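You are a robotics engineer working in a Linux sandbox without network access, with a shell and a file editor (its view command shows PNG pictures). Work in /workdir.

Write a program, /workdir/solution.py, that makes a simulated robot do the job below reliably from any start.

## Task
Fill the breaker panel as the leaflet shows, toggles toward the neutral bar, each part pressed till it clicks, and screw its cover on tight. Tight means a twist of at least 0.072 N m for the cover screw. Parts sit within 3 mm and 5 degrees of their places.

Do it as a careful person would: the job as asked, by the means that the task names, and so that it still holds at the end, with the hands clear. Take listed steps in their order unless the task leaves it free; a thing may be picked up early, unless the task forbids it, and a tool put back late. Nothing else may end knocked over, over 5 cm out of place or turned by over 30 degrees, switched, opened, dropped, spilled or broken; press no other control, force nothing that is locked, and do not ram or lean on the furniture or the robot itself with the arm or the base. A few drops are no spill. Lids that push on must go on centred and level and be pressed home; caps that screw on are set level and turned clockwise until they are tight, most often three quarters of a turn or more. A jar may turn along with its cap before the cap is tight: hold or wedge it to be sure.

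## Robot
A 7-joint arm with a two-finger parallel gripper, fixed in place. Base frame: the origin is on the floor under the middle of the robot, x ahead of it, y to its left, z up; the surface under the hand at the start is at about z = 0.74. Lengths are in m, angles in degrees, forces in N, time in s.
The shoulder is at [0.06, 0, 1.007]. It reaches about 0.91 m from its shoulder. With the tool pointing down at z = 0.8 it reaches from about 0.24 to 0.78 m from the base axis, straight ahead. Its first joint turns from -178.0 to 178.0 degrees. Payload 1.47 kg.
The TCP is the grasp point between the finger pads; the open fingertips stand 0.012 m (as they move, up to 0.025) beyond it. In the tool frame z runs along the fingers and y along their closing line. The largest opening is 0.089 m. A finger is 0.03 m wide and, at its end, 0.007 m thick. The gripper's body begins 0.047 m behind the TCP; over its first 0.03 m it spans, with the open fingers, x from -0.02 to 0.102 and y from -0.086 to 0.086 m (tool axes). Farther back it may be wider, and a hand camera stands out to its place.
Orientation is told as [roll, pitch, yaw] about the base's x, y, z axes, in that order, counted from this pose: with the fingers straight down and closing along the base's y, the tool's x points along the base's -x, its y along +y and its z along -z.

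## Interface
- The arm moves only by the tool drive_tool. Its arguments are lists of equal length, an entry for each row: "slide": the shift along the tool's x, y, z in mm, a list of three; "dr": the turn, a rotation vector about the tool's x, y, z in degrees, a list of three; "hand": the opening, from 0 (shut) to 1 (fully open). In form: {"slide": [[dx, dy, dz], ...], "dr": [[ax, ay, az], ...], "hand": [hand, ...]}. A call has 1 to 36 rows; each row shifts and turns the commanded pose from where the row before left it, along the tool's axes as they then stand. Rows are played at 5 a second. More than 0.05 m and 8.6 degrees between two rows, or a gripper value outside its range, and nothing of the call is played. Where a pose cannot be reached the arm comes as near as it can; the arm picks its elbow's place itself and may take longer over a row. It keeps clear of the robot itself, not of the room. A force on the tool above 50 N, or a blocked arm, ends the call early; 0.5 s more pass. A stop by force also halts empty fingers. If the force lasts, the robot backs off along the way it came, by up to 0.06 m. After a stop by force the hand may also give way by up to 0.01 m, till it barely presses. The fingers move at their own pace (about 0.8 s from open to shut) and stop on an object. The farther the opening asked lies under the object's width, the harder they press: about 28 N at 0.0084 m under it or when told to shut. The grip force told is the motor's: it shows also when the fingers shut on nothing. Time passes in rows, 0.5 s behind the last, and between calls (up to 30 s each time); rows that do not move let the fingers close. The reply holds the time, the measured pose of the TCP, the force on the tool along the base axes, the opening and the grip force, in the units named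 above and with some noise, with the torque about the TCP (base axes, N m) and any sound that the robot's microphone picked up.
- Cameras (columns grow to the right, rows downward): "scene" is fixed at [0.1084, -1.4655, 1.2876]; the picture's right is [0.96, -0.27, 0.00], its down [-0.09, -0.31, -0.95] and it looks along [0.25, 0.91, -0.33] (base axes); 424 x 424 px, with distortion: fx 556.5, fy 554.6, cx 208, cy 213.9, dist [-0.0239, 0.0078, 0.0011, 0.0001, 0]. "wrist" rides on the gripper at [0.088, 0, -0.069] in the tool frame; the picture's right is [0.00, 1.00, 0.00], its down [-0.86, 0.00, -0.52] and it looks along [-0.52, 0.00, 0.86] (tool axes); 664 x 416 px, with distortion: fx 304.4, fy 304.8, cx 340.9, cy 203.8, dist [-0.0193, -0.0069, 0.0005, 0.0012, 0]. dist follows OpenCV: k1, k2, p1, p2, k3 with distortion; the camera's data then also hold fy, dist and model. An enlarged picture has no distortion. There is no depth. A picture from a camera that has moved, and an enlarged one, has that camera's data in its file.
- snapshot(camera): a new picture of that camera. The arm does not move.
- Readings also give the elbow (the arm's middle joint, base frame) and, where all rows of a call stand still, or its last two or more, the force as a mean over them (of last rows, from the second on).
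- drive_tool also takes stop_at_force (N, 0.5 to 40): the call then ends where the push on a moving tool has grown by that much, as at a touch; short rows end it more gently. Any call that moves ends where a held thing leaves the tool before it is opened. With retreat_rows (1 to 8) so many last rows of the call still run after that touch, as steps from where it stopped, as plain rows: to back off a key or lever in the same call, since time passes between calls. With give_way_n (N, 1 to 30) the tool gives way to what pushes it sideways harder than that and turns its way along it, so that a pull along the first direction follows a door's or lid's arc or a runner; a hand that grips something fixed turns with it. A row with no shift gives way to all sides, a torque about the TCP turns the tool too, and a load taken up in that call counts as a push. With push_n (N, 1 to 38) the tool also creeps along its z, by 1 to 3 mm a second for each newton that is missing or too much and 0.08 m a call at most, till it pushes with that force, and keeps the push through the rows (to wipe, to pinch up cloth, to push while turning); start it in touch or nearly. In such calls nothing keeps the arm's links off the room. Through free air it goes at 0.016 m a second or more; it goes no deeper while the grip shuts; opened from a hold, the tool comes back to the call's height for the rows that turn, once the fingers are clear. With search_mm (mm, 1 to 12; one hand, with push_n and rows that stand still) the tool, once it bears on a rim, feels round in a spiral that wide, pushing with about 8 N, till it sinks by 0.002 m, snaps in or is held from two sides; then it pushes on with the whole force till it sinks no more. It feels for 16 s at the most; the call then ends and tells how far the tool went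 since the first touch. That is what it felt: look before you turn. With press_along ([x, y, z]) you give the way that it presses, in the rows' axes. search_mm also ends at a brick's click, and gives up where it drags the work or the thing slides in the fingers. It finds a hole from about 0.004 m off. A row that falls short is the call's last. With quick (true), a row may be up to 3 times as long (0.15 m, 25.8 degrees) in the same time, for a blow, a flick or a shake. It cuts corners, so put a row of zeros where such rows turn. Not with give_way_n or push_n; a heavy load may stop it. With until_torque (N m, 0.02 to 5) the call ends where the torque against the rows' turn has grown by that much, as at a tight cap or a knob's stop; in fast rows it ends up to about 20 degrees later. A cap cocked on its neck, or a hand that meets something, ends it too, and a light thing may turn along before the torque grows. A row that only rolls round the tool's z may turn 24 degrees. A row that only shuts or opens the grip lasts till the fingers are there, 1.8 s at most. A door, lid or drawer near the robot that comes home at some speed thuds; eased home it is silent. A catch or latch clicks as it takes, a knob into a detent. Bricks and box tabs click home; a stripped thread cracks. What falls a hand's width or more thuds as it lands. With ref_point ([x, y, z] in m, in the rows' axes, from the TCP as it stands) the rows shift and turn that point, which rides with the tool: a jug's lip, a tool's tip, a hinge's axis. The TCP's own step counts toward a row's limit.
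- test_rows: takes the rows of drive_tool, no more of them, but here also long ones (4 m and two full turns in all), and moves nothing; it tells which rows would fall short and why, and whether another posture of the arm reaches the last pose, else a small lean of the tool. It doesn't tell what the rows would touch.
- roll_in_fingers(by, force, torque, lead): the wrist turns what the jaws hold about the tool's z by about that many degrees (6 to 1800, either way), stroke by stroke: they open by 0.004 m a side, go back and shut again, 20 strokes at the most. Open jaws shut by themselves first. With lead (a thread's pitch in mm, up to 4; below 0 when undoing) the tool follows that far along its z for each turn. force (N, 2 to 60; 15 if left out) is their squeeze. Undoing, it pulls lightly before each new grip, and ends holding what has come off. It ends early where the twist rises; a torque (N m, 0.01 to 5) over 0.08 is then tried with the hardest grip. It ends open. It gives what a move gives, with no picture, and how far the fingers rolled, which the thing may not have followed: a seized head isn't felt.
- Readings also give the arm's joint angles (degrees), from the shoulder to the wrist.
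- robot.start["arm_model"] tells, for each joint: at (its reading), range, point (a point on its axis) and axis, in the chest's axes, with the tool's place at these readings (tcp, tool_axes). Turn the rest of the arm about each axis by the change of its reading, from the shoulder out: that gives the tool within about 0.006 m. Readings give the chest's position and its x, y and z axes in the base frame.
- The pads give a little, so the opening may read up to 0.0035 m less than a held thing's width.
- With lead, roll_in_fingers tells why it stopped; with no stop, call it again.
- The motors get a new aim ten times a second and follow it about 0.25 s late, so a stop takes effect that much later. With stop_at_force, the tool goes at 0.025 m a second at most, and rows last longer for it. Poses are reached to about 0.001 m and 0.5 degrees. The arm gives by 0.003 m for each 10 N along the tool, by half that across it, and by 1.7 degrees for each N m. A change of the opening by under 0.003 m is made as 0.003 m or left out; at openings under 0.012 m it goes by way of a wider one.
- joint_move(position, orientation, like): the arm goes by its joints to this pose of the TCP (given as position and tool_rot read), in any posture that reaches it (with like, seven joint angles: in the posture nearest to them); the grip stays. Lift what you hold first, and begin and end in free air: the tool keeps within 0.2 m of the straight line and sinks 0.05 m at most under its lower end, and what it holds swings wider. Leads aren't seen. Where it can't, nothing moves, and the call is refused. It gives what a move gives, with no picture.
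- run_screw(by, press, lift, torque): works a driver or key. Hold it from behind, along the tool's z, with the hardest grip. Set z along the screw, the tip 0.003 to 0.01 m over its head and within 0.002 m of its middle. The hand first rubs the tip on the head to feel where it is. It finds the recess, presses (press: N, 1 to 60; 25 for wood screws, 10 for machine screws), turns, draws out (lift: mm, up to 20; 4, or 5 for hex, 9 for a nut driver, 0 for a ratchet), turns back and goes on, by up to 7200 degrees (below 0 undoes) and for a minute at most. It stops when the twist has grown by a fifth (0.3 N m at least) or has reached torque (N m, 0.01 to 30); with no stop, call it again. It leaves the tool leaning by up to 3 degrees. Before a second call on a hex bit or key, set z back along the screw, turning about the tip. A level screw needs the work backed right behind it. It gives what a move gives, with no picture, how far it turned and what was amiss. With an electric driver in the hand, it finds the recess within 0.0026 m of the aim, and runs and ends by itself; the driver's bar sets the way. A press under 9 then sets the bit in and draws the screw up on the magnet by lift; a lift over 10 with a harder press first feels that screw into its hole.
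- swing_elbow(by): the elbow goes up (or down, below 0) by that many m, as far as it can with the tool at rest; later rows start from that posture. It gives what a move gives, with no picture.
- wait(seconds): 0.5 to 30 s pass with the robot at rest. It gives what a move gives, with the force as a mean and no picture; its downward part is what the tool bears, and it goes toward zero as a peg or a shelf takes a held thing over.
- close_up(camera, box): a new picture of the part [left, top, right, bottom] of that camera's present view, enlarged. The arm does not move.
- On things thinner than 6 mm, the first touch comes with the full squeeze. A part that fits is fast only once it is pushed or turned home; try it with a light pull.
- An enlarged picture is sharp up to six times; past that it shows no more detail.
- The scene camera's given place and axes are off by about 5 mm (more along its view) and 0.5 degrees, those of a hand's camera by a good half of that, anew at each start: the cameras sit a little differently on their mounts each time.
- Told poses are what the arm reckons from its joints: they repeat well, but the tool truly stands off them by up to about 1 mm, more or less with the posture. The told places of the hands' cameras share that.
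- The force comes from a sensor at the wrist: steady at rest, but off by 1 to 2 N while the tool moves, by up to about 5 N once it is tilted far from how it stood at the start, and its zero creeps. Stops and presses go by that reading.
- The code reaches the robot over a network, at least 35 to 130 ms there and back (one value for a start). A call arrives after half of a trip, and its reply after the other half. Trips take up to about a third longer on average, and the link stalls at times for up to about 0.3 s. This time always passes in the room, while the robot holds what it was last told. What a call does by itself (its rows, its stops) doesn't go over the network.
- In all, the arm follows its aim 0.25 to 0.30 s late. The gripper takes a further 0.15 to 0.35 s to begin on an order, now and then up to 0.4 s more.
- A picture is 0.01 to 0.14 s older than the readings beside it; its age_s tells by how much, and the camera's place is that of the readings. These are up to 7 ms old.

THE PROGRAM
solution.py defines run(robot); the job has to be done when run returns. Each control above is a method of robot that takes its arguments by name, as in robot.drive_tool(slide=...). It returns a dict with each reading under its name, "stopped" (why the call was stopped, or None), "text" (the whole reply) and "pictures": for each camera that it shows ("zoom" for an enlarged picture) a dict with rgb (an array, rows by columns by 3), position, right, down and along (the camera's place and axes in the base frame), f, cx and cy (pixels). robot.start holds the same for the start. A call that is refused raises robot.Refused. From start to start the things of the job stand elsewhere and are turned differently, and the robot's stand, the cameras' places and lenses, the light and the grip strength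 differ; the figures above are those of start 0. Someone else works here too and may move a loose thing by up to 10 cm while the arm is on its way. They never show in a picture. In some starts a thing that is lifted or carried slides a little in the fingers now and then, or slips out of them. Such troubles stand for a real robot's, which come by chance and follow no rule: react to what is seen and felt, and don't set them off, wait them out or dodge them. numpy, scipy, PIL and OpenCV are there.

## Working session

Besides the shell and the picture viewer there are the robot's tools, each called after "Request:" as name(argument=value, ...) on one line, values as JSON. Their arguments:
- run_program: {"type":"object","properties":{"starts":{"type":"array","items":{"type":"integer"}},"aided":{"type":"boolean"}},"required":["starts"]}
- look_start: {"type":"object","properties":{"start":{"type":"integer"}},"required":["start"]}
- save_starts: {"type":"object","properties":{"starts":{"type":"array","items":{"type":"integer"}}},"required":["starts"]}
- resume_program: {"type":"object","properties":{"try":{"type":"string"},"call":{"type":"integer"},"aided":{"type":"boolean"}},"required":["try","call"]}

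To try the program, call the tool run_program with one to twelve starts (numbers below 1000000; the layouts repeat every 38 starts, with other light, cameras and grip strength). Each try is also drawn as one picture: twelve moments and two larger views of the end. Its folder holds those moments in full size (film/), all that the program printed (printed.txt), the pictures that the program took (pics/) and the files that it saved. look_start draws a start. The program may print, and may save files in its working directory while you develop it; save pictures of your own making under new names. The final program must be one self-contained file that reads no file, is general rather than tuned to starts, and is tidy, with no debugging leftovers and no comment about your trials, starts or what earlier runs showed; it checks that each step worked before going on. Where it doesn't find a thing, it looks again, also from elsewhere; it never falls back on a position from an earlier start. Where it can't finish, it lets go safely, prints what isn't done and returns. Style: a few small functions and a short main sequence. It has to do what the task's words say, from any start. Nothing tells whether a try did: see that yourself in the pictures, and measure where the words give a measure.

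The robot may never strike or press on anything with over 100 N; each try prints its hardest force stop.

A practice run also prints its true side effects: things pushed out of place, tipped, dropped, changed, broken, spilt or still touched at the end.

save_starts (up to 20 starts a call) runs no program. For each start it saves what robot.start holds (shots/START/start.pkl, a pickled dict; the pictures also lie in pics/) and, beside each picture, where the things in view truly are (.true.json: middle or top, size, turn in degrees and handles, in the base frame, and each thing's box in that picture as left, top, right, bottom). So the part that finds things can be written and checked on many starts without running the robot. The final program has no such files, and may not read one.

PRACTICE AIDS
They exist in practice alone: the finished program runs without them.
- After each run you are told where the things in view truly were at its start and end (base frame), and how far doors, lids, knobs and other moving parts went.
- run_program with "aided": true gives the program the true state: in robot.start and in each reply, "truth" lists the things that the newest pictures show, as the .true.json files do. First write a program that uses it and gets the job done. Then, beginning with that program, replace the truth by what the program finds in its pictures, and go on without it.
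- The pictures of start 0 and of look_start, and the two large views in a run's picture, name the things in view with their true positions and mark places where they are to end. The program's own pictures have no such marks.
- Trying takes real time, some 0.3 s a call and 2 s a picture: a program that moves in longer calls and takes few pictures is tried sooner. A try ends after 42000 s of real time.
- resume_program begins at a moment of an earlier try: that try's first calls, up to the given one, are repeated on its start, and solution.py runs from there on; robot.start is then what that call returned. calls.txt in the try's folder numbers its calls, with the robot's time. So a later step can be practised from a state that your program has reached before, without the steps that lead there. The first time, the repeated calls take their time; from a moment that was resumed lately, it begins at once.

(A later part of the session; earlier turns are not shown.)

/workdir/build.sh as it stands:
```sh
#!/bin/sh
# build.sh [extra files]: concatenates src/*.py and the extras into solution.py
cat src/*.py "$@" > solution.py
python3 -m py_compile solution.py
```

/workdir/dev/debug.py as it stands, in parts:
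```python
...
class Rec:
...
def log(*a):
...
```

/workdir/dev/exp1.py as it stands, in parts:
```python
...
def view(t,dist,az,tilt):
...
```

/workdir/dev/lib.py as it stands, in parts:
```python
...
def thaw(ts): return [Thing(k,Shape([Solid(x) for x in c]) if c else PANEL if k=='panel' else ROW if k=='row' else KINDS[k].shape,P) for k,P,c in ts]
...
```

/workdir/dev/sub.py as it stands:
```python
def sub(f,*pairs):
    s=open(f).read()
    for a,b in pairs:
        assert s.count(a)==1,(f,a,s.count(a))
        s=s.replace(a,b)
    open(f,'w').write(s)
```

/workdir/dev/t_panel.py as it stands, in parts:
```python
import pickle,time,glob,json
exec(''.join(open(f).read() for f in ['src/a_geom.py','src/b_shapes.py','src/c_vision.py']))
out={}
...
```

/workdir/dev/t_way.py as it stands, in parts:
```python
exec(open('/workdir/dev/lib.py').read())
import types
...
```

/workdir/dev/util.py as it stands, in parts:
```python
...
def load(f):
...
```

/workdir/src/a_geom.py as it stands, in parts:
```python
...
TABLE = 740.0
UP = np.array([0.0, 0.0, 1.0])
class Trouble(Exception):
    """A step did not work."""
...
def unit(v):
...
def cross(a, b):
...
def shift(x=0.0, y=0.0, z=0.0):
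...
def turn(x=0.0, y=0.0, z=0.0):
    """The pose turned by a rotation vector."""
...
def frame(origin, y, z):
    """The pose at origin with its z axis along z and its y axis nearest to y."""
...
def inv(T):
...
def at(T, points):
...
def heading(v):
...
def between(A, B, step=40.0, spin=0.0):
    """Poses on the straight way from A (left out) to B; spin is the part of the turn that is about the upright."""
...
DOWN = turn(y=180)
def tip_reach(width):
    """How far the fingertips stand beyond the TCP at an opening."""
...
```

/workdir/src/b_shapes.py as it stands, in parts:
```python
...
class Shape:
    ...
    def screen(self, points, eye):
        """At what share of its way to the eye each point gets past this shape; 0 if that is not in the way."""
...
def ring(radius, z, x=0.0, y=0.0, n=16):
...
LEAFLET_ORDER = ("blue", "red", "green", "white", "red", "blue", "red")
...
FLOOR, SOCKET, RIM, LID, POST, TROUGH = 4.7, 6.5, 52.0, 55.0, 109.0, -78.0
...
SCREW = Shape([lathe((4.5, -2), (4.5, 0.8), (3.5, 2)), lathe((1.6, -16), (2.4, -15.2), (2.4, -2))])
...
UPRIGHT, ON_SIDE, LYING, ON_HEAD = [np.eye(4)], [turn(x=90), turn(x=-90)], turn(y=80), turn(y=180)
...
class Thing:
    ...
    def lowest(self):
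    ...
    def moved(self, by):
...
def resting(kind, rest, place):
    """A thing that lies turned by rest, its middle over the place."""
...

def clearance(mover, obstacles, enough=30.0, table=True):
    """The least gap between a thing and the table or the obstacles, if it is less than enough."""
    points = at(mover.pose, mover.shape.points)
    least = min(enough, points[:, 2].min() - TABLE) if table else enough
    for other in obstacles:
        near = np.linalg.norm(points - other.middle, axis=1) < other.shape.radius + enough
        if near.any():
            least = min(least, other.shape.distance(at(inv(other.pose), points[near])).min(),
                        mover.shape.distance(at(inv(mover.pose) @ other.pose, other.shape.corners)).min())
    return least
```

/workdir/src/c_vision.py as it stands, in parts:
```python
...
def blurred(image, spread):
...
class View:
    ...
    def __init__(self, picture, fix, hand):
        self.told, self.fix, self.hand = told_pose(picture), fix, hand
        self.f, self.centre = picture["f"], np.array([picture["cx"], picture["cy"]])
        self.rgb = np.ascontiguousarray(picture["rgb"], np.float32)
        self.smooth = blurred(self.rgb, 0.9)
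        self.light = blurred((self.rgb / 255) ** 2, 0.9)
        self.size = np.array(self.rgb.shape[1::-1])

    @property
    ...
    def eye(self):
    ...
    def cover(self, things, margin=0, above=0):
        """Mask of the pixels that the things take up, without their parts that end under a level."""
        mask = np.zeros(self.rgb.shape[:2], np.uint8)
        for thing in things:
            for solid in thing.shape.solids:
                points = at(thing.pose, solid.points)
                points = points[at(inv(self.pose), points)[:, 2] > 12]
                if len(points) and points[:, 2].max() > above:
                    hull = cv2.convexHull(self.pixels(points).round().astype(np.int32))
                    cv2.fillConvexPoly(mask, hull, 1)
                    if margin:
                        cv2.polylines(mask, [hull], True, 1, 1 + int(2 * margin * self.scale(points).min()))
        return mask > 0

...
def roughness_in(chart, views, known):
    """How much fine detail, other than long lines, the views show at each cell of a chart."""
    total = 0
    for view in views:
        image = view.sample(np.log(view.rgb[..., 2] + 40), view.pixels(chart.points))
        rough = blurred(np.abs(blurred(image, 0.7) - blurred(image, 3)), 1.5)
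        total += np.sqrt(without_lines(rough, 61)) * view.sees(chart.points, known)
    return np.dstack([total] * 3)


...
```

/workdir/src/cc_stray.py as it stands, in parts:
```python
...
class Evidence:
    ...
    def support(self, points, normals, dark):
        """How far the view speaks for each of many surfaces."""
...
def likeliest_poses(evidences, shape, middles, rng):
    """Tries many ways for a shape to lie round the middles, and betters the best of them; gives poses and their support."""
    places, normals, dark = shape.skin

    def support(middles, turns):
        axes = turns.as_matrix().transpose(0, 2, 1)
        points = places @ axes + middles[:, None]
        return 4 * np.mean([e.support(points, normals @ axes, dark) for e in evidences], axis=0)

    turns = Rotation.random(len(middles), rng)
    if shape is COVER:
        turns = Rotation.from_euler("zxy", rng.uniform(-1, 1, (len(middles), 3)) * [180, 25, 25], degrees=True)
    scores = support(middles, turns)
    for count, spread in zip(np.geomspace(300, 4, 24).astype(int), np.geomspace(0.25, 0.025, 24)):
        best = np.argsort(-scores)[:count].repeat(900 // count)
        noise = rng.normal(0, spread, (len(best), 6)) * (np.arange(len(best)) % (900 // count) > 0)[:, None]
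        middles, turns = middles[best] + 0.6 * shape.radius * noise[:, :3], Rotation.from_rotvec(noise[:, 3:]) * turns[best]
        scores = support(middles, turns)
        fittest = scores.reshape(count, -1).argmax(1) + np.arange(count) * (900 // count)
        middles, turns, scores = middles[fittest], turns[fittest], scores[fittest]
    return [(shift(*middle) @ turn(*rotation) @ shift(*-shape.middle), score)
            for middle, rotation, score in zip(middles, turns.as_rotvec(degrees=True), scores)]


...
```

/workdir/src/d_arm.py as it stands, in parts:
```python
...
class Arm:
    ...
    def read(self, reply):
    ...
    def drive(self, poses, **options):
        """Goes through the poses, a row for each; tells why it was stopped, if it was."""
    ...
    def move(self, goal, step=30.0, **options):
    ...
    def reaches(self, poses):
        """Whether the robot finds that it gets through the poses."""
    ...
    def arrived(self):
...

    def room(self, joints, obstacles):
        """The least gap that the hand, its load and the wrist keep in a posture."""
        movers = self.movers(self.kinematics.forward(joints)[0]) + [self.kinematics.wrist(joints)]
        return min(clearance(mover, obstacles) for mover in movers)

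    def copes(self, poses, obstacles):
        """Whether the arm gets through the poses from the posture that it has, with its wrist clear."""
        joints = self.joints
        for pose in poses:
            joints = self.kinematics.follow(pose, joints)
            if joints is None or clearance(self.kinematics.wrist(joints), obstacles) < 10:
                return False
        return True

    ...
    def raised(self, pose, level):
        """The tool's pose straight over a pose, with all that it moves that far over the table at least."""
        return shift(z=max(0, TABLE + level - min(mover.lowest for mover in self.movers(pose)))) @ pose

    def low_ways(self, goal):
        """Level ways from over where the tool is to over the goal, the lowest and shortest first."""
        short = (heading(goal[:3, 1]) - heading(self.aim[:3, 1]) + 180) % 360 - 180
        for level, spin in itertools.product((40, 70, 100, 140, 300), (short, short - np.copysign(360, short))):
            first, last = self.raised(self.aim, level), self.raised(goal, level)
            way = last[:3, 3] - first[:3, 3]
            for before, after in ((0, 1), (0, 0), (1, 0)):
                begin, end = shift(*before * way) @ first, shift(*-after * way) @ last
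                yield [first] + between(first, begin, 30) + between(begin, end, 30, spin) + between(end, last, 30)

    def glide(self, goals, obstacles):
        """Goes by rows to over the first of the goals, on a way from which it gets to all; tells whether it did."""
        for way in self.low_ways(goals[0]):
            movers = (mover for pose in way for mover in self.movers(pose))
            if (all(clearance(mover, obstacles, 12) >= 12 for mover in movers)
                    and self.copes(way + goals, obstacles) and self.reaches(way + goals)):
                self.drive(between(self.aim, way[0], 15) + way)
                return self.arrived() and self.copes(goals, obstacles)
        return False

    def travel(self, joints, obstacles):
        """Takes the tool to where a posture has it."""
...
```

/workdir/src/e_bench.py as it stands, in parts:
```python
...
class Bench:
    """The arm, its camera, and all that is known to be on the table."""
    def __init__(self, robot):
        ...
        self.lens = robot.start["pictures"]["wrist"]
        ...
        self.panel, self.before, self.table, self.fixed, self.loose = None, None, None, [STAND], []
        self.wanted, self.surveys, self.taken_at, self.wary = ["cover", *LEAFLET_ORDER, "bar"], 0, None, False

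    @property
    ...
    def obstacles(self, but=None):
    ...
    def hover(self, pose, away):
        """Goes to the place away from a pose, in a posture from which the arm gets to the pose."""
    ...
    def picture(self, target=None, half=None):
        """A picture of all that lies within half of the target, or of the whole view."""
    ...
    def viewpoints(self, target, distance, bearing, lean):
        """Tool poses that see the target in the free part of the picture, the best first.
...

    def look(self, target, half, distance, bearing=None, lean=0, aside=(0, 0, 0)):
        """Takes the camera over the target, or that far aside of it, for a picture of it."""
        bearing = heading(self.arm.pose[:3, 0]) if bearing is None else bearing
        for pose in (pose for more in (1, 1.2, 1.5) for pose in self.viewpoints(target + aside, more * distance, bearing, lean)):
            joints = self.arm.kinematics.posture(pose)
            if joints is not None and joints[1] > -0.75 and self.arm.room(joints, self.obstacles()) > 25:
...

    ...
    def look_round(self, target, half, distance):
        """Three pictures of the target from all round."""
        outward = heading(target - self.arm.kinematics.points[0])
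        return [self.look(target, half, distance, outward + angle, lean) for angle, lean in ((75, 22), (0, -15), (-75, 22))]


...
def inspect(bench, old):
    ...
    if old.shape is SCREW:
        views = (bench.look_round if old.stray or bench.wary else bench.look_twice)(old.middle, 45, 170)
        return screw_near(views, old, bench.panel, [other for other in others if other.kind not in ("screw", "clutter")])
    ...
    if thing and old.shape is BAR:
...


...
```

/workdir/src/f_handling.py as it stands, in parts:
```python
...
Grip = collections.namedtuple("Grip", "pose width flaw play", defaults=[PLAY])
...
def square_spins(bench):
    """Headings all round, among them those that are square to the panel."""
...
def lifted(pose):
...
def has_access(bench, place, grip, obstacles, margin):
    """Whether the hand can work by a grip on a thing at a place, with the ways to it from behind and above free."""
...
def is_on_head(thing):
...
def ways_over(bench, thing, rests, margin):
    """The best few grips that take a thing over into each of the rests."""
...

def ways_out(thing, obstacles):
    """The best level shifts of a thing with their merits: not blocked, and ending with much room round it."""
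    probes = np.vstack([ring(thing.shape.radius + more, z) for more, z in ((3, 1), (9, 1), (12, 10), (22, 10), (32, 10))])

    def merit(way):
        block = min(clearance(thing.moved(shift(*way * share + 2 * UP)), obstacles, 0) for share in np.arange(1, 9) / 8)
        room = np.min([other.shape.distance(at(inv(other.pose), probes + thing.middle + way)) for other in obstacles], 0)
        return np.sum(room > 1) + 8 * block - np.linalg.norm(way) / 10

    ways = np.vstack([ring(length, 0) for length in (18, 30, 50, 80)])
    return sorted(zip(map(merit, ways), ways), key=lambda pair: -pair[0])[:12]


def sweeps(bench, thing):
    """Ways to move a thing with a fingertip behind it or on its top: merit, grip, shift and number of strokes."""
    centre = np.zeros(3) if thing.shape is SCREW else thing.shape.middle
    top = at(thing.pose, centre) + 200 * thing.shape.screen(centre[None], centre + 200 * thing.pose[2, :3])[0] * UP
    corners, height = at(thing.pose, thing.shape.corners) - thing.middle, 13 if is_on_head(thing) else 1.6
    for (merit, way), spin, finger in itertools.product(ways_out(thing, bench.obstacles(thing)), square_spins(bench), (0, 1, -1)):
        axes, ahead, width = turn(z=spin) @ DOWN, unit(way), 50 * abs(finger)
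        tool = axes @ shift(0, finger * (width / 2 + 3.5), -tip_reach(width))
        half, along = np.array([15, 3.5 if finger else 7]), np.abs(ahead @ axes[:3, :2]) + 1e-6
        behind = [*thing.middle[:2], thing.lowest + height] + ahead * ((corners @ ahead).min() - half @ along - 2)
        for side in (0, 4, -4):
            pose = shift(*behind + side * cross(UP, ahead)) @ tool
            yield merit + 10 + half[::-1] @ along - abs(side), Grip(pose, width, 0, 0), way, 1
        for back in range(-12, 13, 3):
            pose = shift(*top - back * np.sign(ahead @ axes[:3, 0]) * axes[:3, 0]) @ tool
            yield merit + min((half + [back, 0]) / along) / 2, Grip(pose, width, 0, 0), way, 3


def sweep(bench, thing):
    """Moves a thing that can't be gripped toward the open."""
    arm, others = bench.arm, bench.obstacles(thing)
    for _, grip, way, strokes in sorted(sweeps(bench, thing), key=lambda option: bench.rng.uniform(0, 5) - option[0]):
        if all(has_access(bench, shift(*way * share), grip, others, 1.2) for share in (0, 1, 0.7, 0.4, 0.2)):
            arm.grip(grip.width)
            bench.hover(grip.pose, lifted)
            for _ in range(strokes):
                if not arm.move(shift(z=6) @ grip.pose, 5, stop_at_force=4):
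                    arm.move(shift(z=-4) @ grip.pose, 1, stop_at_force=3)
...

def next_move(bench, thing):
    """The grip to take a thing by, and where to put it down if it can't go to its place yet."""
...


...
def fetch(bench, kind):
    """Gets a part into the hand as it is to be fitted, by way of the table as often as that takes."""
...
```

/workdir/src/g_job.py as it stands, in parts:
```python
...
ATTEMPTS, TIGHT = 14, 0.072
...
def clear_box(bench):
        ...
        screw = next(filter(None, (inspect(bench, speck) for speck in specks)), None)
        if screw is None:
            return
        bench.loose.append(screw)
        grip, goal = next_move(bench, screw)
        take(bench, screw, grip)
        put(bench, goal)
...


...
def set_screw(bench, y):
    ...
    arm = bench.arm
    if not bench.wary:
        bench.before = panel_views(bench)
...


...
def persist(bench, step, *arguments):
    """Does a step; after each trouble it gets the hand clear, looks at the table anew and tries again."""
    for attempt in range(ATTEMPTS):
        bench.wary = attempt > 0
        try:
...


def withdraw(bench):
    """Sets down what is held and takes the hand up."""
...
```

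```bash
cd /workdir; cat > dev/x.py <<'E'
import sys; sys.path.insert(0,'/workdir/dev')
from sub import sub
sub('src/c_vision.py',
("""        self.rgb = np.ascontiguousarray(picture["rgb"], np.float32)
        self.smooth = blurred(self.rgb, 0.9)
        self.light = blurred((self.rgb / 255) ** 2, 0.9)
        self.size = np.array(self.rgb.shape[1::-1])
""","""        self.rgb = np.ascontiguousarray(picture["rgb"])
        self.size = np.array(self.rgb.shape[1::-1])

    @functools.cached_property
    def smooth(self):
        return blurred(np.float32(self.rgb), 0.9)

    @functools.cached_property
    def light(self):
        return blurred((np.float32(self.rgb) / 255) ** 2, 0.9)
"""),
("np.log(view.rgb[..., 2] + 40)","np.log(view.rgb[..., 2] + 40.0)"),
("""        for thing in things:
            back = inv(thing.pose)
            seen &= thing.shape.screen(at(back, points).reshape(-1, 3), at(back, self.eye)).reshape(seen.shape) == 0
        return seen
""","""        return seen & ~hidden(points.reshape(-1, 3), self.eye, things).reshape(seen.shape)
"""))
sub('src/b_shapes.py',
("""def clearance(mover,""",'''def hidden(points, eye, things):
    """Which of the points have one of the things between them and the eye."""
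    screens = [thing.shape.screen(at(inv(thing.pose), points), at(inv(thing.pose), eye)) for thing in things]
    return sum(screens, np.zeros(len(points))) > 0


def clearance(mover,'''))
sub('src/cc_stray.py',
("""    scores = support(middles, turns)
    for count,""","""    scores = np.concatenate([support(middles[n:n + 900], turns[n:n + 900]) for n in range(0, len(middles), 900)])
    for count,"""))
sub('src/e_bench.py',
("""    def look(self, target, half, distance, bearing=None, lean=0, aside=(0, 0, 0)):
        \"\"\"Takes the camera over the target, or that far aside of it, for a picture of it.\"\"\"
        bearing = heading(self.arm.pose[:3, 0]) if bearing is None else bearing
        for pose in (pose for more in (1, 1.2, 1.5) for pose in self.viewpoints(target + aside, more * distance, bearing, lean)):
""","""    def look(self, target, half, distance, bearing=None, lean=0, aside=(0, 0, 0), past=()):
        \"\"\"Takes the camera over the target, or that far aside of it, for a picture of it past some things.\"\"\"
        bearing, mount = heading(self.arm.pose[:3, 0]) if bearing is None else bearing, self.mount
        poses = [pose for k in (1, 1.2, 1.5) for pose in self.viewpoints(target + aside, k * distance, bearing, lean)]
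        for pose in sorted(poses, key=lambda pose: hidden(target[None], (pose @ mount)[:3, 3], past)[0]):
"""),
("""        \"\"\"Three pictures of the target from all round.\"\"\"
        outward = heading(target - self.arm.kinematics.points[0])
        return [self.look(target, half, distance, outward + angle, lean) for angle, lean in ((75, 22), (0, -15), (-75, 22))]
""","""        \"\"\"Three pictures of the target from all round, a little otherwise each time.\"\"\"
        outward = heading(target - self.arm.kinematics.points[0]) + self.rng.uniform(-15, 15)
        return [self.look(target, half, distance, outward + angle, lean, past=[self.panel])
                for angle, lean in ((75, 22), (0, -15), (-75, 22))]
"""),
("""        self.wanted, self.surveys, self.taken_at, self.wary = ["cover", *LEAFLET_ORDER, "bar"], 0, None, False
""","""        self.wanted, self.surveys, self.taken_at, self.setbacks = ["cover", *LEAFLET_ORDER, "bar"], 0, None, 0
"""),
("old.stray or bench.wary","old.stray or bench.setbacks"),("not bench.wary","not bench.setbacks"))
sub('src/g_job.py',("bench.wary = attempt > 0","bench.setbacks = attempt"),("if not bench.wary:","if not bench.setbacks:"),
("""        if screw is None:
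            return
""","""        if screw is None:
            if specks and bench.setbacks < ATTEMPTS - 4:
                raise Trouble("something glints in the box")
            return
"""))
sub('src/d_arm.py',
('''        for level, spin in itertools.product((40, 70, 100, 140, 300), (short, short - np.copysign(360, short))):
            first, last = self.raised(self.aim, level), self.raised(goal, level)
            way = last[:3, 3] - first[:3, 3]
            for before, after in ((0, 1), (0, 0), (1, 0)):
                begin, end = shift(*before * way) @ first, shift(*-after * way) @ last
                yield [first] + between(first, begin, 30) + between(begin, end, 30, spin) + between(end, last, 30)
''','''        first, last = self.raised(self.aim, level), self.raised(goal, level)
        way = last[:3, 3] - first[:3, 3]
        for spin in (short, short - np.copysign(360, short)):
            for before, after in ((0, 1), (0, 0), (1, 0)):
                begin, end = shift(*before * way) @ first, shift(*-after * way) @ last
                yield between(first, begin, 30) + between(begin, end, 30, spin) + between(end, last, 30)

    def over(self, way, obstacles):
        """A level way, raised wherever it has to pass over something."""
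        def rise(pose):
            heights = (0, 15, 30, 45, 60, 80, 100, 150)
            return next((z for z in heights if all(clearance(mover, obstacles, 12) >= 12
                                                   for mover in self.movers(shift(z=z) @ pose))), 260)

        stops = [shift(z=z) @ pose for z, pose in zip(ndimage.maximum_filter1d([rise(pose) for pose in way], 3), way)]
        return [pose for first, last in zip(stops[:1] + stops, stops) for pose in between(first, last, 36)]
'''),
('''    def low_ways(self, goal):
        """Level ways from over where the tool is to over the goal, the lowest and shortest first."""''',
'''    def level_ways(self, goal, level):
        """Ways from over where the tool is to over the goal, which turn at the start, on the way or at the end."""'''),
('''        for way in self.low_ways(goals[0]):
            movers = (mover for pose in way for mover in self.movers(pose))
            if (all(clearance(mover, obstacles, 12) >= 12 for mover in movers)
                    and self.copes(way + goals, obstacles) and self.reaches(way + goals)):
                self.drive(between(self.aim, way[0], 15) + way)
                return self.arrived() and self.copes(goals, obstacles)
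        return False
''','''        for level in (40, 100, 300):
            ways = [self.over(way, obstacles) for way in self.level_ways(goals[0], level)]
            for way in sorted(ways, key=lambda way: sum(self.lowest(pose) - TABLE - 30 for pose in way)):
                if self.copes(way + goals, obstacles) and self.reaches(way + goals):
                    self.drive(between(self.aim, way[0], 15) + way)
                    return self.arrived() and self.copes(goals, obstacles)
        return False
'''),
('''        return shift(z=max(0, TABLE + level - min(mover.lowest for mover in self.movers(pose)))) @ pose
''','''        return shift(z=max(0, TABLE + level - self.lowest(pose))) @ pose
'''),
('''    def room(self, joints''','''    def lowest(self, pose):
        return min(mover.lowest for mover in self.movers(pose))

    def room(self, joints'''),
('"""Goes by rows to over the first of the goals, on a way from which it gets to all; tells whether it did."""','"""Goes by rows to over the first of the goals, on a low way from which it gets to all; tells whether it did."""'))
E
python3 dev/x.py; sed -n '/def level_ways/,/def travel/p' src/d_arm.py; cat dev/t_way.py
```

```text
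    def level_ways(self, goal, level):
        """Ways from over where the tool is to over the goal, which turn at the start, on the way or at the end."""
        short = (heading(goal[:3, 1]) - heading(self.aim[:3, 1]) + 180) % 360 - 180
        first, last = self.raised(self.aim, level), self.raised(goal, level)
        way = last[:3, 3] - first[:3, 3]
        for spin in (short, short - np.copysign(360, short)):
            for before, after in ((0, 1), (0, 0), (1, 0)):
                begin, end = shift(*before * way) @ first, shift(*-after * way) @ last
                yield between(first, begin, 30) + between(begin, end, 30, spin) + between(end, last, 30)

    def over(self, way, obstacles):
        """A level way, raised wherever it has to pass over something."""
        def rise(pose):
            heights = (0, 15, 30, 45, 60, 80, 100, 150)
            return next((z for z in heights if all(clearance(mover, obstacles, 12) >= 12
                                                   for mover in self.movers(shift(z=z) @ pose))), 260)

        stops = [shift(z=z) @ pose for z, pose in zip(ndimage.maximum_filter1d([rise(pose) for pose in way], 3), way)]
        return [pose for first, last in zip(stops[:1] + stops, stops) for pose in between(first, last, 36)]

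    def glide(self, goals, obstacles):
        """Goes by rows to over the first of the goals, on a low way from which it gets to all; tells whether it did."""
        for level in (40, 100, 300):
            ways = [self.over(way, obstacles) for way in self.level_ways(goals[0], level)]
            for way in sorted(ways, key=lambda way: sum(self.lowest(pose) - TABLE - 30 for pose in way)):
                if self.copes(way + goals, obstacles) and self.reaches(way + goals):
                    self.drive(between(self.aim, way[0], 15) + way)
                    return self.arrived() and self.copes(goals, obstacles)
        return False

    def travel(self, joints, obstacles):
exec(open('/workdir/dev/lib.py').read())
import types
src=open('/workdir/dev/debug.py').read()
exec(src[src.index('def restore'):])
R=types.SimpleNamespace()
b=restore(None,'/workdir/runs/023_start13/ck_survey.pkl'); arm=b.arm; K=arm.kinematics
th=min([t for t in b.loose if t.kind=='blue'],key=lambda t:np.linalg.norm(t.middle-[518,81,752]))
G=pinches([0, 0, 53], [1, 0, 0], 38, [7], [5], angles=[0], rolls=[180])
g,goal=next_move(b,th,G); th.pose=goal.pose
P=goal.pose@g.pose; j=K.follow(backed_off(P),K.posture(P)); arm.joints=j; arm.width=49.7
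g2,_=next_move(b,th,G); P2=th.pose@g2.pose; j2=K.follow(backed_off(P2),K.posture(P2))
print(np.degrees(j).round(),np.degrees(j2).round())
for shares in sorted(itertools.product((0, 0.15, 0.4, 1), repeat=2), key=sum):
    stops = [j]+[tucked(end, share) for end, share in zip((j, j2), shares) if share] + [j2]
    print(shares,[round(min(arm.room(q,b.obstacles()) for q in np.linspace(a,c,30))) for a,c in zip(stops,stops[1:])],arm.room(j,b.obstacles()),arm.room(j2,b.obstacles()))
print([K.forward(tucked(j,s))[0][:3,3].round() for s in (0,.15,.4,1)])
print(np.degrees(K.low).round(),np.degrees(K.high).round(),K.points.round(),K.axes.round(2))
```

```bash
cd /workdir; cat > dev/x.py <<'E'
import sys,re; sys.path.insert(0,'/workdir/dev')
from sub import sub
sub('src/d_arm.py',
("yield between(first, begin, 30) +","yield [first] + between(first, begin, 30) +"),
('''        def rise(pose):
            heights = (0, 15, 30, 45, 60, 80, 100, 150)
            return next((z for z in heights if all(clearance(mover, obstacles, 12) >= 12
                                                   for mover in self.movers(shift(z=z) @ pose))), 260)

        stops = [shift(z=z) @ pose for z, pose in zip(ndimage.maximum_filter1d([rise(pose) for pose in way], 3), way)]
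''','''        rises = [next((z for z in (0, 15, 30, 45, 60, 80, 100, 150) if self.passes(shift(z=z) @ pose, obstacles)), 260)
                 for pose in way]
        stops = [shift(z=z) @ pose for z, pose in zip(ndimage.maximum_filter1d(rises, 3), way)]
'''),
('''    def copes(self''','''    def passes(self, pose, obstacles):
        return all(clearance(mover, obstacles, 12) >= 12 for mover in self.movers(pose))

    def copes(self'''),
('''                if self.copes(way + goals, obstacles) and self.reaches(way + goals):
''','''                if (all(self.passes(pose, obstacles) for pose in way)
                        and self.copes(way + goals, obstacles) and self.reaches(way + goals)):
'''))
s=open('src/f_handling.py').read()
a,b=s.index('def ways_out'),s.index('def next_move')
s=s[:a]+'''def ways_out(thing, obstacles):
    """The best level shifts of a thing with their merits: not blocked, and ending with much room round it."""
    probes = np.vstack([ring(thing.shape.radius + more, z) for more, z in ((3, 1), (9, 1), (12, 8), (22, 8), (32, 8))])
    middle = thing.middle + 2 * UP

    def merit(way):
        block = min(clearance(thing.moved(shift(*way * k / 8 + 2 * UP)), obstacles, 0) for k in range(1, 9))
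        return np.sum(~hidden(middle + way + probes, middle + way, obstacles)) + 8 * block - np.linalg.norm(way) / 10

    ways = np.vstack([ring(length, 0) for length in (10, 18, 30, 50, 80)])
    ways = ways[~hidden(middle + ways, middle, obstacles)]
    return sorted(zip(map(merit, ways), ways), key=lambda pair: -pair[0])[:20]


def sweeps(bench, thing):
    """Ways to move a thing with a fingertip behind it or on its top: merit, grip, shift and number of strokes."""
    centre = np.zeros(3) if thing.shape is SCREW else thing.shape.middle
    top = at(thing.pose, centre) + 200 * thing.shape.screen(centre[None], centre + 200 * thing.pose[2, :3])[0] * UP
    corners, height = at(thing.pose, thing.shape.corners) - thing.middle, 13 if is_on_head(thing) else 1.6
    ways = ways_out(thing, bench.obstacles(thing))
    for (merit, way), spin, finger in itertools.product(ways, square_spins(bench), (0, 1, -1)):
        axes, ahead, width = turn(z=spin) @ DOWN, unit(way), 50 * abs(finger)
        tool = axes @ shift(0, finger * (width / 2 + 3.5), -tip_reach(width))
        half, along = np.array([15, 3.5 if finger else 7]), np.abs(ahead @ axes[:3, :2]) + 1e-6
        behind = [*thing.middle[:2], thing.lowest + height] + ahead * ((corners @ ahead).min() - half @ along)
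        for side, gap_left in itertools.product((0, 4, -4), (2, 0, -2)):
            pose = shift(*behind + side * cross(UP, ahead) - gap_left * ahead) @ tool
            yield merit + 8 + half[::-1] @ along - abs(side) + 2 * gap_left, Grip(pose, width, 0, 0), way, 1
        for back in range(-12, 13, 3):
            pose = shift(*top - back * np.sign(ahead @ axes[:3, 0]) * axes[:3, 0]) @ tool
            yield merit + min((half + [back, 0]) / along) / 2 - 5, Grip(pose, width, 0, 0), way, 3


def rake(arm, pose, legs):
    """Lowers the fingertip toward a pose before each leg of a level way, and lifts it after the last."""
    if not arm.move(shift(z=10) @ pose, 5, stop_at_force=4):
        for leg in legs:
            arm.move(shift(z=pose[2, 3] - 4 - arm.aim[2, 3]) @ arm.aim, 1, stop_at_force=3)
            arm.move(shift(*leg) @ arm.aim, 3, stop_at_force=15)
    arm.move(shift(z=12) @ arm.aim)


def sweep(bench, thing):
    """Moves a thing that can't be gripped toward the open."""
    arm, others = bench.arm, bench.obstacles(thing)
    for _, grip, way, strokes in sorted(sweeps(bench, thing), key=lambda option: bench.rng.uniform(0, 5) - option[0]):
        if all(has_access(bench, shift(*way * share), grip, others, 1.0) for share in (0, 1, 0.7, 0.4, 0.2)):
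            arm.grip(grip.width)
            bench.hover(grip.pose, lifted)
            for _ in range(strokes):
                rake(arm, grip.pose, [way - UP] if strokes > 1 else [5 * unit(way), way - 5 * unit(way)])
            arm.move(lifted(arm.aim), 10)
            return


'''+s[b:]
open('src/f_handling.py','w').write(s)
E
python3 dev/x.py; cat dev/t_plan.py | head -30; ls runs/*/ck_* | tail -3
```

```text
__name__='x'
exec(open('/workdir/dev/t_scr.py').read())
class FakeRobot:
    def __init__(s,n): s.start=pickle.load(open(f'/workdir/shots/{n}/start.pkl','rb'))
def bench_of(s):
    b=Bench(FakeRobot(s)); th,table=scene(s); b.panel=th[0]; b.table=table; b.fixed=[STAND]+th[:2]; b.loose=th[2:]; return b
NOSE=pinches([0,0,53],[1,0,0],38,(7,),(-5,),(0,),(0,)); NOSE=[g for g in pinches([0,0,53],[1,0,0],38,(7,),(5,),(0,)) if g.pose[1,0]<0]
BARG=pinches([0,0,0],[1,0,0],12,(3,),(0,),(0,))
COVG=[g for g in grips_for(COVER) if slant(g.pose)<35]
if len(sys.argv)>1 and sys.argv[1].isdigit():
  t=time.time(); print(len(grips_for(BREAKER)),len(grips_for(BLANK)),len(grips_for(BAR)),len(COVG),time.time()-t,NOSE[0].pose.round(1))
  for s in map(int,sys.argv[1:]):
    b=bench_of(s); print('start',s)
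    for k in ['bar',*LEAFLET_ORDER,'cover']:
        G={'bar':BARG,'cover':COVG}.get(k,NOSE); log=[]; t=time.time()
        for th in sorted([x for x in b.loose if x.kind==k],key=lambda x:np.linalg.norm(x.middle)):
          try:
            log.append(f'r{np.linalg.norm(th.middle[:2]-[60,0]):.0f}')
            for n in range(6):
                g,goal=next_move(b,th,G)
                log.append(f'w{g.width}f{g.flaw:.0f}:{slant(th.pose@g.pose):.0f}'+(f'>{slant(goal.pose@g.pose):.0f}' if goal else ''))
                if goal is None: break
                th.pose=goal.pose
            b.loose.remove(th); break
          except Trouble as e: log.append('FAIL')
        print('  ',k,round(time.time()-t,1),' '.join(log))
runs/031_start2/ck_survey.pkl
runs/031_start5/ck_cover.pkl
runs/031_start5/ck_survey.pkl
```

```bash
cd /workdir; cat > dev/x.py <<'E'
import sys,re; sys.path.insert(0,'/workdir/dev')
from sub import sub
sub('src/f_handling.py',("    middle = thing.middle + 2 * UP\n","    middle = thing.middle\n"))
E
python3 dev/x.py; cat > dev/t_sw.py <<'E'
exec(open('/workdir/dev/lib.py').read())
class FakeRobot:
    def __init__(s,n): s.start=pickle.load(open(f'/workdir/shots/{n}/start.pkl','rb'))
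def bench_at(run,n,shot):
    b=Bench(FakeRobot(shot)); d=[d for d in pickle.load(open(f'runs/{run}/views.pkl','rb')) if d['n']>=n][0]
    T=thaw(d['things']); b.fixed,b.loose=T[:3],T[3:]; b.panel=T[1]; b.table=thaw(d['table'])[0]; return b
if __name__=='__main__':
  b=bench_at('046_start42',59,4)
  for x,y,h in ((36,-107.4,170),(41.6,-116,195),(50,-113,225),(61,-116,0),(61,-116,-90),(-114,-116,200),(-114,0,90),(17,-116,200),(16,-95,200),(-92,10,90)):
    s=resting('screw',turn(z=h)@LYING,[0,0,FLOOR]); s=s.moved(b.panel.pose@shift(x-s.pose[0,3],y-s.pose[1,3])); s.stray=True; t=time.process_time()
    b.loose.append(s); print((x,y,h),'clear',round(clearance(s.moved(shift(z=2)),[b.panel]),1),end=' ')
    g=next(itertools.chain(*[ways_over(b,s,[shift(*-s.pose[:3,3])@s.pose],m) for m in (2.4,1.4)]),None); print('scoop',g and round(g[0].flaw),round(time.process_time()-t),end=' '); t=time.process_time()
    for m, grip, way, strokes in sorted(sweeps(b, s), key=lambda option: b.rng.uniform(0, 5) - option[0]):
        if all(has_access(b, shift(*way * share), grip, b.obstacles(s), 1.0) for share in (0, 1, 0.7, 0.4, 0.2)):
            print('sweep',round(m),way.round(),'strokes',strokes,'w',grip.width,'at',at(inv(b.panel.pose),grip.pose[:3,3]).round(),'yaw',round(heading(grip.pose[:3,1])),end=' '); break
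    print(round(time.process_time()-t),flush=True); b.loose.remove(s)
E
python3 dev/t_sw.py
```

```text
(36, -107.4, 170) clear 2.0 scoop None 12 sweep 81 [ 0. 18.  0.] strokes 1 w 50 at [  43. -144.   29.] yaw -90 2
(41.6, -116, 195) clear 1.4 scoop None 13 sweep 56 [-7. 17.  0.] strokes 3 w 50 at [  17. -135.   37.] yaw -120 20
(50, -113, 225) clear 2.0 scoop None 13 sweep 57 [-13.  13.   0.] strokes 3 w 50 at [  34. -138.   37.] yaw -105 23
(61, -116, 0) clear 1.5 scoop None 13 sweep 55 [-11.  28.   0.] strokes 3 w 50 at [  49. -144.   37.] yaw -90 20
(61, -116, -90) clear 1.5 scoop None 13 sweep 54 [-13.  13.   0.] strokes 3 w 50 at [  49. -144.   37.] yaw 90 23
(-114, -116, 200) clear -0.2 scoop None 11 45
(-114, 0, 90) clear -1.5 scoop None 15 56
(17, -116, 200) clear 1.5 scoop None 11 sweep 56 [21. 21.  0.] strokes 3 w 50 at [ -12. -104.   37.] yaw 0 15
(16, -95, 200) clear -0.8 scoop None 11 sweep 63 [17. -7.  0.] strokes 3 w 50 at [  -9. -114.   37.] yaw -120 15
(-92, 10, 90) clear 0.0 scoop None 14 sweep 77 [ 0. 80.  0.] strokes 1 w 50 at [-68. -16.  29.] yaw -165 3
```

```bash
cd /workdir; cat > dev/m11.py <<'E'
def drop_screw(b,rng):
    arm=b.arm; fetch(b,'screw')
    x=rng.choice([-103,53,rng.uniform(-100,50)]); y=rng.choice([-108,108]) if x not in(-103,53) else rng.choice([-108,108,rng.uniform(-100,100)])
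    if abs(x)<24 and abs(y)>85: x=np.sign(x)*26
    spot_=at(b.panel.pose,[x,y,58])
    pose=frame([0,0,0],arm.aim[:3,1],-UP); pose=shift(*spot_-at(pose,arm.load.middle))@pose
    arm.move(arm.raised(arm.aim,110),15); b.hover(pose,lifted); arm.move(pose,8,stop_at_force=4)
    arm.load=None; arm.grip(20); arm.move(lifted(arm.aim)); log('DROP',at(inv(b.panel.pose),spot_))
def run(robot):
    global R; R=robot=Rec(robot)
    b=Bench(robot); begin(b); seed=int(abs(robot.start['position'][1]*1e4+b.panel.pose[0,3]*100)); rng=np.random.default_rng(seed)
    for k in range(3):
        log('STEP clear_box')
        if not persist(b,clear_box): break
        if k<2 and not persist(b,drop_screw,rng): break
    withdraw(b)
ATTEMPTS=9
E
./build.sh dev/debug.py dev/m11.py
```

```text
(no output)
```

Request:
run_program(starts=[42,80,52,88,38,40,44,45])

```text
start 42: the program ran to its end; ended at 704 s after 294 calls; force stops 0; side effects: none; picture: runs/047_start42/film.png
truly, at the start (base frame, m): panel cover middle [0.448, 0.37, 0.75], turned 30.0 degrees; fifteen amp breaker middle [0.413, -0.287, 0.752], turned -85.0 degrees; twenty amp breaker middle [0.29, -0.027, 0.752], turned -16.0 degrees; thirty amp breaker middle [0.294, -0.152, 0.752], turned -11.0 degrees; blank filler middle [0.508, -0.543, 0.752], turned 108.0 degrees; twenty amp breaker middle [0.296, -0.435, 0.752], turned -75.0 degrees; fifteen amp breaker middle [0.63, -0.523, 0.752], turned -77.0 degrees; twenty amp breaker middle [0.61, -0.168, 0.752], turned 14.0 degrees; neutral bar middle [0.586, 0.107, 0.746], turned 112.0 degrees; cover screw middle [0.27, -0.262, 0.743], turned 159.0 degrees; cover screw middle [0.528, -0.189, 0.747], turned -66.0 degrees; cross screwdriver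 middle [0.615, -0.336, 0.755], turned -86.0 degrees
truly, at the end (base frame, m): panel cover middle [0.448, 0.37, 0.75], turned 30.0 degrees; fifteen amp breaker middle [0.413, -0.287, 0.752], turned -85.0 degrees; twenty amp breaker middle [0.29, -0.027, 0.752], turned -16.0 degrees; thirty amp breaker middle [0.294, -0.152, 0.752], turned -11.0 degrees; blank filler middle [0.508, -0.543, 0.752], turned 108.0 degrees; twenty amp breaker middle [0.296, -0.435, 0.752], turned -75.0 degrees; fifteen amp breaker middle [0.63, -0.523, 0.752], turned -77.0 degrees; twenty amp breaker middle [0.61, -0.168, 0.752], turned 14.0 degrees; neutral bar middle [0.586, 0.107, 0.746], turned 112.0 degrees; cover screw middle [0.373, 0.126, 0.743], turned -44.0 degrees; cover screw middle [0.452, 0.16, 0.743], turned 56.0 degrees; cross screwdriver middle [0.615, -0.336, 0.755], turned -86.0 degrees; breaker panel leaflet middle [0.78, -0.008, 0.873], turned -94.0 degrees
Trouble: the screw part could not be gripped where it lay.
Trouble: the place is out of reach.

start 80: the program ran to its end; ended at 1337 s after 566 calls; force stops 0; side effects: none; picture: runs/047_start80/film.png
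truly, at the start (base frame, m): panel cover middle [0.448, 0.37, 0.75], turned 30.0 degrees; fifteen amp breaker middle [0.413, -0.287, 0.752], turned -85.0 degrees; twenty amp breaker middle [0.29, -0.027, 0.752], turned -16.0 degrees; thirty amp breaker middle [0.294, -0.152, 0.752], turned -11.0 degrees; blank filler middle [0.508, -0.543, 0.752], turned 108.0 degrees; twenty amp breaker middle [0.296, -0.435, 0.752], turned -75.0 degrees; fifteen amp breaker middle [0.63, -0.523, 0.752], turned -77.0 degrees; twenty amp breaker middle [0.61, -0.168, 0.752], turned 14.0 degrees; neutral bar middle [0.586, 0.107, 0.746], turned 112.0 degrees; cover screw middle [0.27, -0.262, 0.743], turned 159.0 degrees; cover screw middle [0.528, -0.189, 0.747], turned -66.0 degrees; cross screwdriver middle [0.615, -0.336, 0.755], turned -86.0 degrees
truly, at the end (base frame, m): panel cover middle [0.448, 0.37, 0.75], turned 30.0 degrees; fifteen amp breaker middle [0.413, -0.287, 0.752], turned -85.0 degrees; twenty amp breaker middle [0.29, -0.027, 0.752], turned -16.0 degrees; thirty amp breaker middle [0.279, -0.251, 0.752], turned -14.0 degrees; blank filler middle [0.508, -0.543, 0.752], turned 108.0 degrees; twenty amp breaker middle [0.296, -0.435, 0.752], turned -75.0 degrees; fifteen amp breaker middle [0.63, -0.523, 0.752], turned -77.0 degrees; twenty amp breaker middle [0.61, -0.168, 0.752], turned 14.0 degrees; neutral bar middle [0.586, 0.107, 0.746], turned 112.0 degrees; cover screw middle [0.505, -0.304, 0.743], turned 36.0 degrees; cover screw middle [0.452, 0.159, 0.749], turned -123.0 degrees; cross screwdriver middle [0.615, -0.336, 0.755], turned -86.0 degrees; breaker panel leaflet middle [0.78, -0.008, 0.873], turned -94.0 degrees
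Trouble: the screw part could not be gripped where it lay.
Trouble: the fingers missed the screw part.
Trouble: the fingers missed the screw part.
Trouble: the screw part could not be gripped where it lay.
Trouble: the fingers missed the screw part.
Trouble: the screw part could not be gripped where it lay.
Trouble: the fingers missed the screw part.

start 52: the program ran to its end; ended at 701 s after 306 calls; force stops 0; side effects: none; picture: runs/047_start52/film.png
truly, at the start (base frame, m): panel cover middle [0.419, 0.232, 0.75], turned 174.0 degrees; fifteen amp breaker middle [0.287, -0.204, 0.752], turned 124.0 degrees; twenty amp breaker middle [0.29, -0.08, 0.752], turned 30.0 degrees; thirty amp breaker middle [0.397, -0.448, 0.776], turned -176.0 degrees; blank filler middle [0.423, -0.36, 0.752], turned 91.0 degrees; twenty amp breaker middle [0.277, -0.465, 0.752], turned -122.0 degrees; fifteen amp breaker middle [0.299, -0.267, 0.752], turned -97.0 degrees; twenty amp breaker middle [0.424, -0.664, 0.752], turned 111.0 degrees; neutral bar middle [0.589, 0.07, 0.746], turned 93.0 degrees; cover screw middle [0.497, -0.183, 0.749], turned 108.0 degrees; cover screw middle [0.324, -0.346, 0.743], turned -59.0 degrees
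truly, at the end (base frame, m): panel cover middle [0.419, 0.232, 0.75], turned 174.0 degrees; fifteen amp breaker middle [0.287, -0.204, 0.752], turned 124.0 degrees; twenty amp breaker middle [0.29, -0.08, 0.752], turned 30.0 degrees; thirty amp breaker middle [0.397, -0.448, 0.776], turned -176.0 degrees; blank filler middle [0.423, -0.36, 0.752], turned 91.0 degrees; twenty amp breaker middle [0.277, -0.465, 0.752], turned -122.0 degrees; fifteen amp breaker middle [0.299, -0.267, 0.752], turned -97.0 degrees; twenty amp breaker middle [0.424, -0.664, 0.752], turned 111.0 degrees; neutral bar middle [0.589, 0.07, 0.746], turned 93.0 degrees; cover screw middle [0.529, 0.06, 0.743], turned -86.0 degrees; cover screw middle [0.471, 0.079, 0.743], turned 83.0 degrees; breaker panel leaflet middle [0.721, -0.123, 0.873], turned -90.0 degrees; cross screwdriver middle [0.574, -0.42, 0.755], turned -83.0 degrees
Trouble: the screw part could not be gripped where it lay.
Trouble: the screw part could not be gripped where it lay.

start 88: the program ran to its end; ended at 936 s after 409 calls; force stops 0; side effects: none; picture: runs/047_start88/film.png
truly, at the start (base frame, m): panel cover middle [0.229, 0.689, 0.75], turned -30.0 degrees; fifteen amp breaker middle [0.354, 0.339, 0.752], turned 23.0 degrees; twenty amp breaker middle [0.643, 0.299, 0.752], turned -91.0 degrees; thirty amp breaker middle [0.831, 0.098, 0.752], turned 158.0 degrees; blank filler middle [0.52, 0.207, 0.752], turned -35.0 degrees; twenty amp breaker middle [0.717, -0.006, 0.752], turned -1.0 degrees; fifteen amp breaker middle [0.601, 0.112, 0.752], turned 109.0 degrees; twenty amp breaker middle [0.417, 0.248, 0.752], turned 29.0 degrees; neutral bar middle [0.489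, 0.638, 0.746], turned -175.0 degrees; cover screw middle [0.67, 0.184, 0.743], turned 145.0 degrees
truly, at the end (base frame, m): panel cover middle [0.229, 0.689, 0.75], turned -30.0 degrees; fifteen amp breaker middle [0.354, 0.339, 0.752], turned 23.0 degrees; twenty amp breaker middle [0.643, 0.299, 0.752], turned -91.0 degrees; thirty amp breaker middle [0.831, 0.098, 0.752], turned 158.0 degrees; blank filler middle [0.52, 0.207, 0.752], turned -35.0 degrees; twenty amp breaker middle [0.717, -0.006, 0.752], turned -1.0 degrees; fifteen amp breaker middle [0.601, 0.112, 0.752], turned 109.0 degrees; twenty amp breaker middle [0.417, 0.248, 0.752], turned 29.0 degrees; neutral bar middle [0.489, 0.638, 0.746], turned -175.0 degrees; cover screw middle [0.23, 0.442, 0.743], turned -168.0 degrees; cover screw middle [0.671, 0.201, 0.743], turned 129.0 degrees; cross screwdriver middle [0.737, 0.408, 0.755], turned -34.0 degrees; breaker panel leaflet middle [0.674, 0.691, 0.873], turned -43.0 degrees
Trouble: the screw part could not be gripped where it lay.
Trouble: the screw part could not be gripped where it lay.
Trouble: the screw part could not be gripped where it lay.
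Trouble: the screw part could not be gripped where it lay.
Trouble: the place is out of reach.

start 38: the program ran to its end; ended at 560 s after 263 calls; force stops 0; side effects: none; picture: runs/047_start38/film.png
truly, at the start (base frame, m): panel cover middle [0.521, 0.219, 0.75], turned 71.0 degrees; fifteen amp breaker middle [0.463, -0.371, 0.752], turned 20.0 degrees; twenty amp breaker middle [0.658, -0.102, 0.752], turned -25.0 degrees; thirty amp breaker middle [0.609, -0.637, 0.752], turned -41.0 degrees; blank filler middle [0.411, -0.581, 0.752], turned -123.0 degrees; twenty amp breaker middle [0.337, -0.219, 0.752], turned 91.0 degrees; fifteen amp breaker middle [0.364, -0.097, 0.752], turned 52.0 degrees; twenty amp breaker middle [0.664, -0.237, 0.752], turned -109.0 degrees; neutral bar middle [0.702, 0.13, 0.746], turned -94.0 degrees
truly, at the end (base frame, m): panel cover middle [0.521, 0.219, 0.75], turned 71.0 degrees; fifteen amp breaker middle [0.463, -0.371, 0.752], turned 20.0 degrees; twenty amp breaker middle [0.658, -0.102, 0.752], turned -25.0 degrees; thirty amp breaker middle [0.609, -0.637, 0.752], turned -41.0 degrees; blank filler middle [0.411, -0.581, 0.752], turned -123.0 degrees; twenty amp breaker middle [0.337, -0.219, 0.752], turned 91.0 degrees; fifteen amp breaker middle [0.364, -0.097, 0.752], turned 52.0 degrees; twenty amp breaker middle [0.664, -0.237, 0.752], turned -109.0 degrees; neutral bar middle [0.702, 0.13, 0.746], turned -94.0 degrees; cover screw middle [0.429, 0.06, 0.743], turned 93.0 degrees; cover screw middle [0.37, 0.339, 0.743], turned -156.0 degrees; breaker panel leaflet middle [0.842, -0.043, 0.873], turned -88.0 degrees; cross screwdriver middle [0.642, -0.418, 0.755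], turned -108.0 degrees
Trouble: the screw part could not be gripped where it lay.
Trouble: the screw part could not be gripped where it lay.

start 40: the program ran to its end; ended at 310 s after 174 calls; force stops 0; side effects: none; picture: runs/047_start40/film.png
truly, at the start (base frame, m): panel cover middle [0.745, 0.141, 0.75], turned -50.0 degrees; fifteen amp breaker middle [0.365, -0.279, 0.752], turned 67.0 degrees; twenty amp breaker middle [0.666, -0.282, 0.752], turned 42.0 degrees; thirty amp breaker middle [0.241, -0.302, 0.752], turned -50.0 degrees; blank filler middle [0.458, -0.201, 0.77], turned 46.0 degrees; twenty amp breaker middle [0.169, -0.393, 0.752], turned -6.0 degrees; fifteen amp breaker middle [0.287, -0.185, 0.752], turned 10.0 degrees; twenty amp breaker middle [0.386, -0.098, 0.752], turned 84.0 degrees; neutral bar middle [0.825, -0.078, 0.746], turned -63.0 degrees; cover screw middle [0.333, -0.362, 0.743], turned -30.0 degrees; cover screw middle [0.461, -0.372, 0.744], turned -117.0 degrees
truly, at the end (base frame, m): panel cover middle [0.745, 0.141, 0.75], turned -50.0 degrees; fifteen amp breaker middle [0.365, -0.279, 0.752], turned 67.0 degrees; twenty amp breaker middle [0.666, -0.282, 0.752], turned 42.0 degrees; thirty amp breaker middle [0.241, -0.302, 0.752], turned -50.0 degrees; blank filler middle [0.458, -0.201, 0.77], turned 46.0 degrees; twenty amp breaker middle [0.169, -0.393, 0.752], turned -6.0 degrees; fifteen amp breaker middle [0.287, -0.185, 0.752], turned 10.0 degrees; twenty amp breaker middle [0.386, -0.098, 0.752], turned 84.0 degrees; neutral bar middle [0.825, -0.078, 0.746], turned -63.0 degrees; cover screw middle [0.269, -0.54, 0.743], turned 20.0 degrees; cover screw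 middle [0.45, -0.34, 0.743], turned -156.0 degrees; breaker panel leaflet middle [0.86, -0.326, 0.873], turned -136.0 degrees; cross screwdriver middle [0.49, -0.441, 0.755], turned -120.0 degrees

start 44: the program ran to its end; ended at 602 s after 264 calls; force stops 0; side effects: none; picture: runs/047_start44/film.png
truly, at the start (base frame, m): panel cover middle [0.439, 0.248, 0.75], turned 138.0 degrees; fifteen amp breaker middle [0.375, -0.416, 0.752], turned -5.0 degrees; twenty amp breaker middle [0.446, -0.307, 0.752], turned 154.0 degrees; thirty amp breaker middle [0.372, -0.112, 0.776], turned 165.0 degrees; blank filler middle [0.547, -0.42, 0.752], turned 32.0 degrees; twenty amp breaker middle [0.326, -0.276, 0.752], turned -173.0 degrees; fifteen amp breaker middle [0.407, -0.555, 0.752], turned -77.0 degrees; twenty amp breaker middle [0.599, -0.589, 0.752], turned 16.0 degrees; neutral bar middle [0.663, 0.274, 0.746], turned -136.0 degrees; cover screw middle [0.555, -0.292, 0.743], turned -171.0 degrees; cover screw middle [0.662, -0.254, 0.743], turned 114.0 degrees
truly, at the end (base frame, m): panel cover middle [0.439, 0.248, 0.75], turned 138.0 degrees; fifteen amp breaker middle [0.375, -0.416, 0.752], turned -5.0 degrees; twenty amp breaker middle [0.446, -0.307, 0.752], turned 154.0 degrees; thirty amp breaker middle [0.372, -0.112, 0.776], turned 165.0 degrees; blank filler middle [0.547, -0.42, 0.752], turned 32.0 degrees; twenty amp breaker middle [0.326, -0.276, 0.752], turned -173.0 degrees; fifteen amp breaker middle [0.407, -0.555, 0.752], turned -77.0 degrees; twenty amp breaker middle [0.599, -0.589, 0.752], turned 16.0 degrees; neutral bar middle [0.663, 0.274, 0.746], turned -136.0 degrees; cover screw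 middle [0.59, 0.094, 0.743], turned 145.0 degrees; cover screw middle [0.533, 0.074, 0.743], turned 9.0 degrees; breaker panel leaflet middle [0.805, -0.052, 0.873], turned -85.0 degrees; cross screwdriver middle [0.673, -0.405, 0.755], turned -99.0 degrees
Trouble: the screw part could not be gripped where it lay.
Trouble: the screw part could not be gripped where it lay.

start 45: the program ran to its end; ended at 1164 s after 516 calls; force stops 0; side effects: none; picture: runs/047_start45/film.png
truly, at the start (base frame, m): panel cover middle [0.135, 0.647, 0.75], turned 169.0 degrees; fifteen amp breaker middle [0.824, 0.152, 0.752], turned -114.0 degrees; twenty amp breaker middle [0.243, 0.31, 0.752], turned -161.0 degrees; thirty amp breaker middle [0.467, 0.209, 0.752], turned -151.0 degrees; blank filler middle [0.707, 0.003, 0.752], turned 59.0 degrees; twenty amp breaker middle [0.536, 0.14, 0.752], turned 137.0 degrees; fifteen amp breaker middle [0.505, 0.017, 0.752], turned 15.0 degrees; twenty amp breaker middle [0.412, 0.105, 0.752], turned 114.0 degrees; neutral bar middle [0.424, 0.602, 0.746], turned -22.0 degrees; cover screw middle [0.674, 0.097, 0.743], turned -124.0 degrees; cover screw middle [0.526, 0.301, 0.743], turned -28.0 degrees
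truly, at the end (base frame, m): panel cover middle [0.135, 0.647, 0.75], turned 169.0 degrees; fifteen amp breaker middle [0.824, 0.152, 0.752], turned -114.0 degrees; twenty amp breaker middle [0.243, 0.31, 0.752], turned -161.0 degrees; thirty amp breaker middle [0.467, 0.209, 0.752], turned -151.0 degrees; blank filler middle [0.707, 0.003, 0.752], turned 59.0 degrees; twenty amp breaker middle [0.536, 0.14, 0.752], turned 137.0 degrees; fifteen amp breaker middle [0.505, 0.017, 0.752], turned 15.0 degrees; twenty amp breaker middle [0.412, 0.105, 0.752], turned 114.0 degrees; neutral bar middle [0.424, 0.602, 0.746], turned -22.0 degrees; cover screw middle [0.708, 0.172, 0.743], turned -99.0 degrees; breaker panel leaflet middle [0.649, 0.591, 0.873], turned -43.0 degrees; cross screwdriver middle [0.666, 0.322, 0.755], turned -51.0 degrees
Trouble: the screw part could not be gripped where it lay.
Trouble: the fingers missed the screw part.
Trouble: the screw part could not be gripped where it lay.
Trouble: the screw part could not be gripped where it lay.
Trouble: the screw part could not be gripped where it lay.
Trouble: the screw part could not be gripped where it lay.
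Trouble: the screw part could not be gripped where it lay.
Trouble: the fingers missed the screw part.
```

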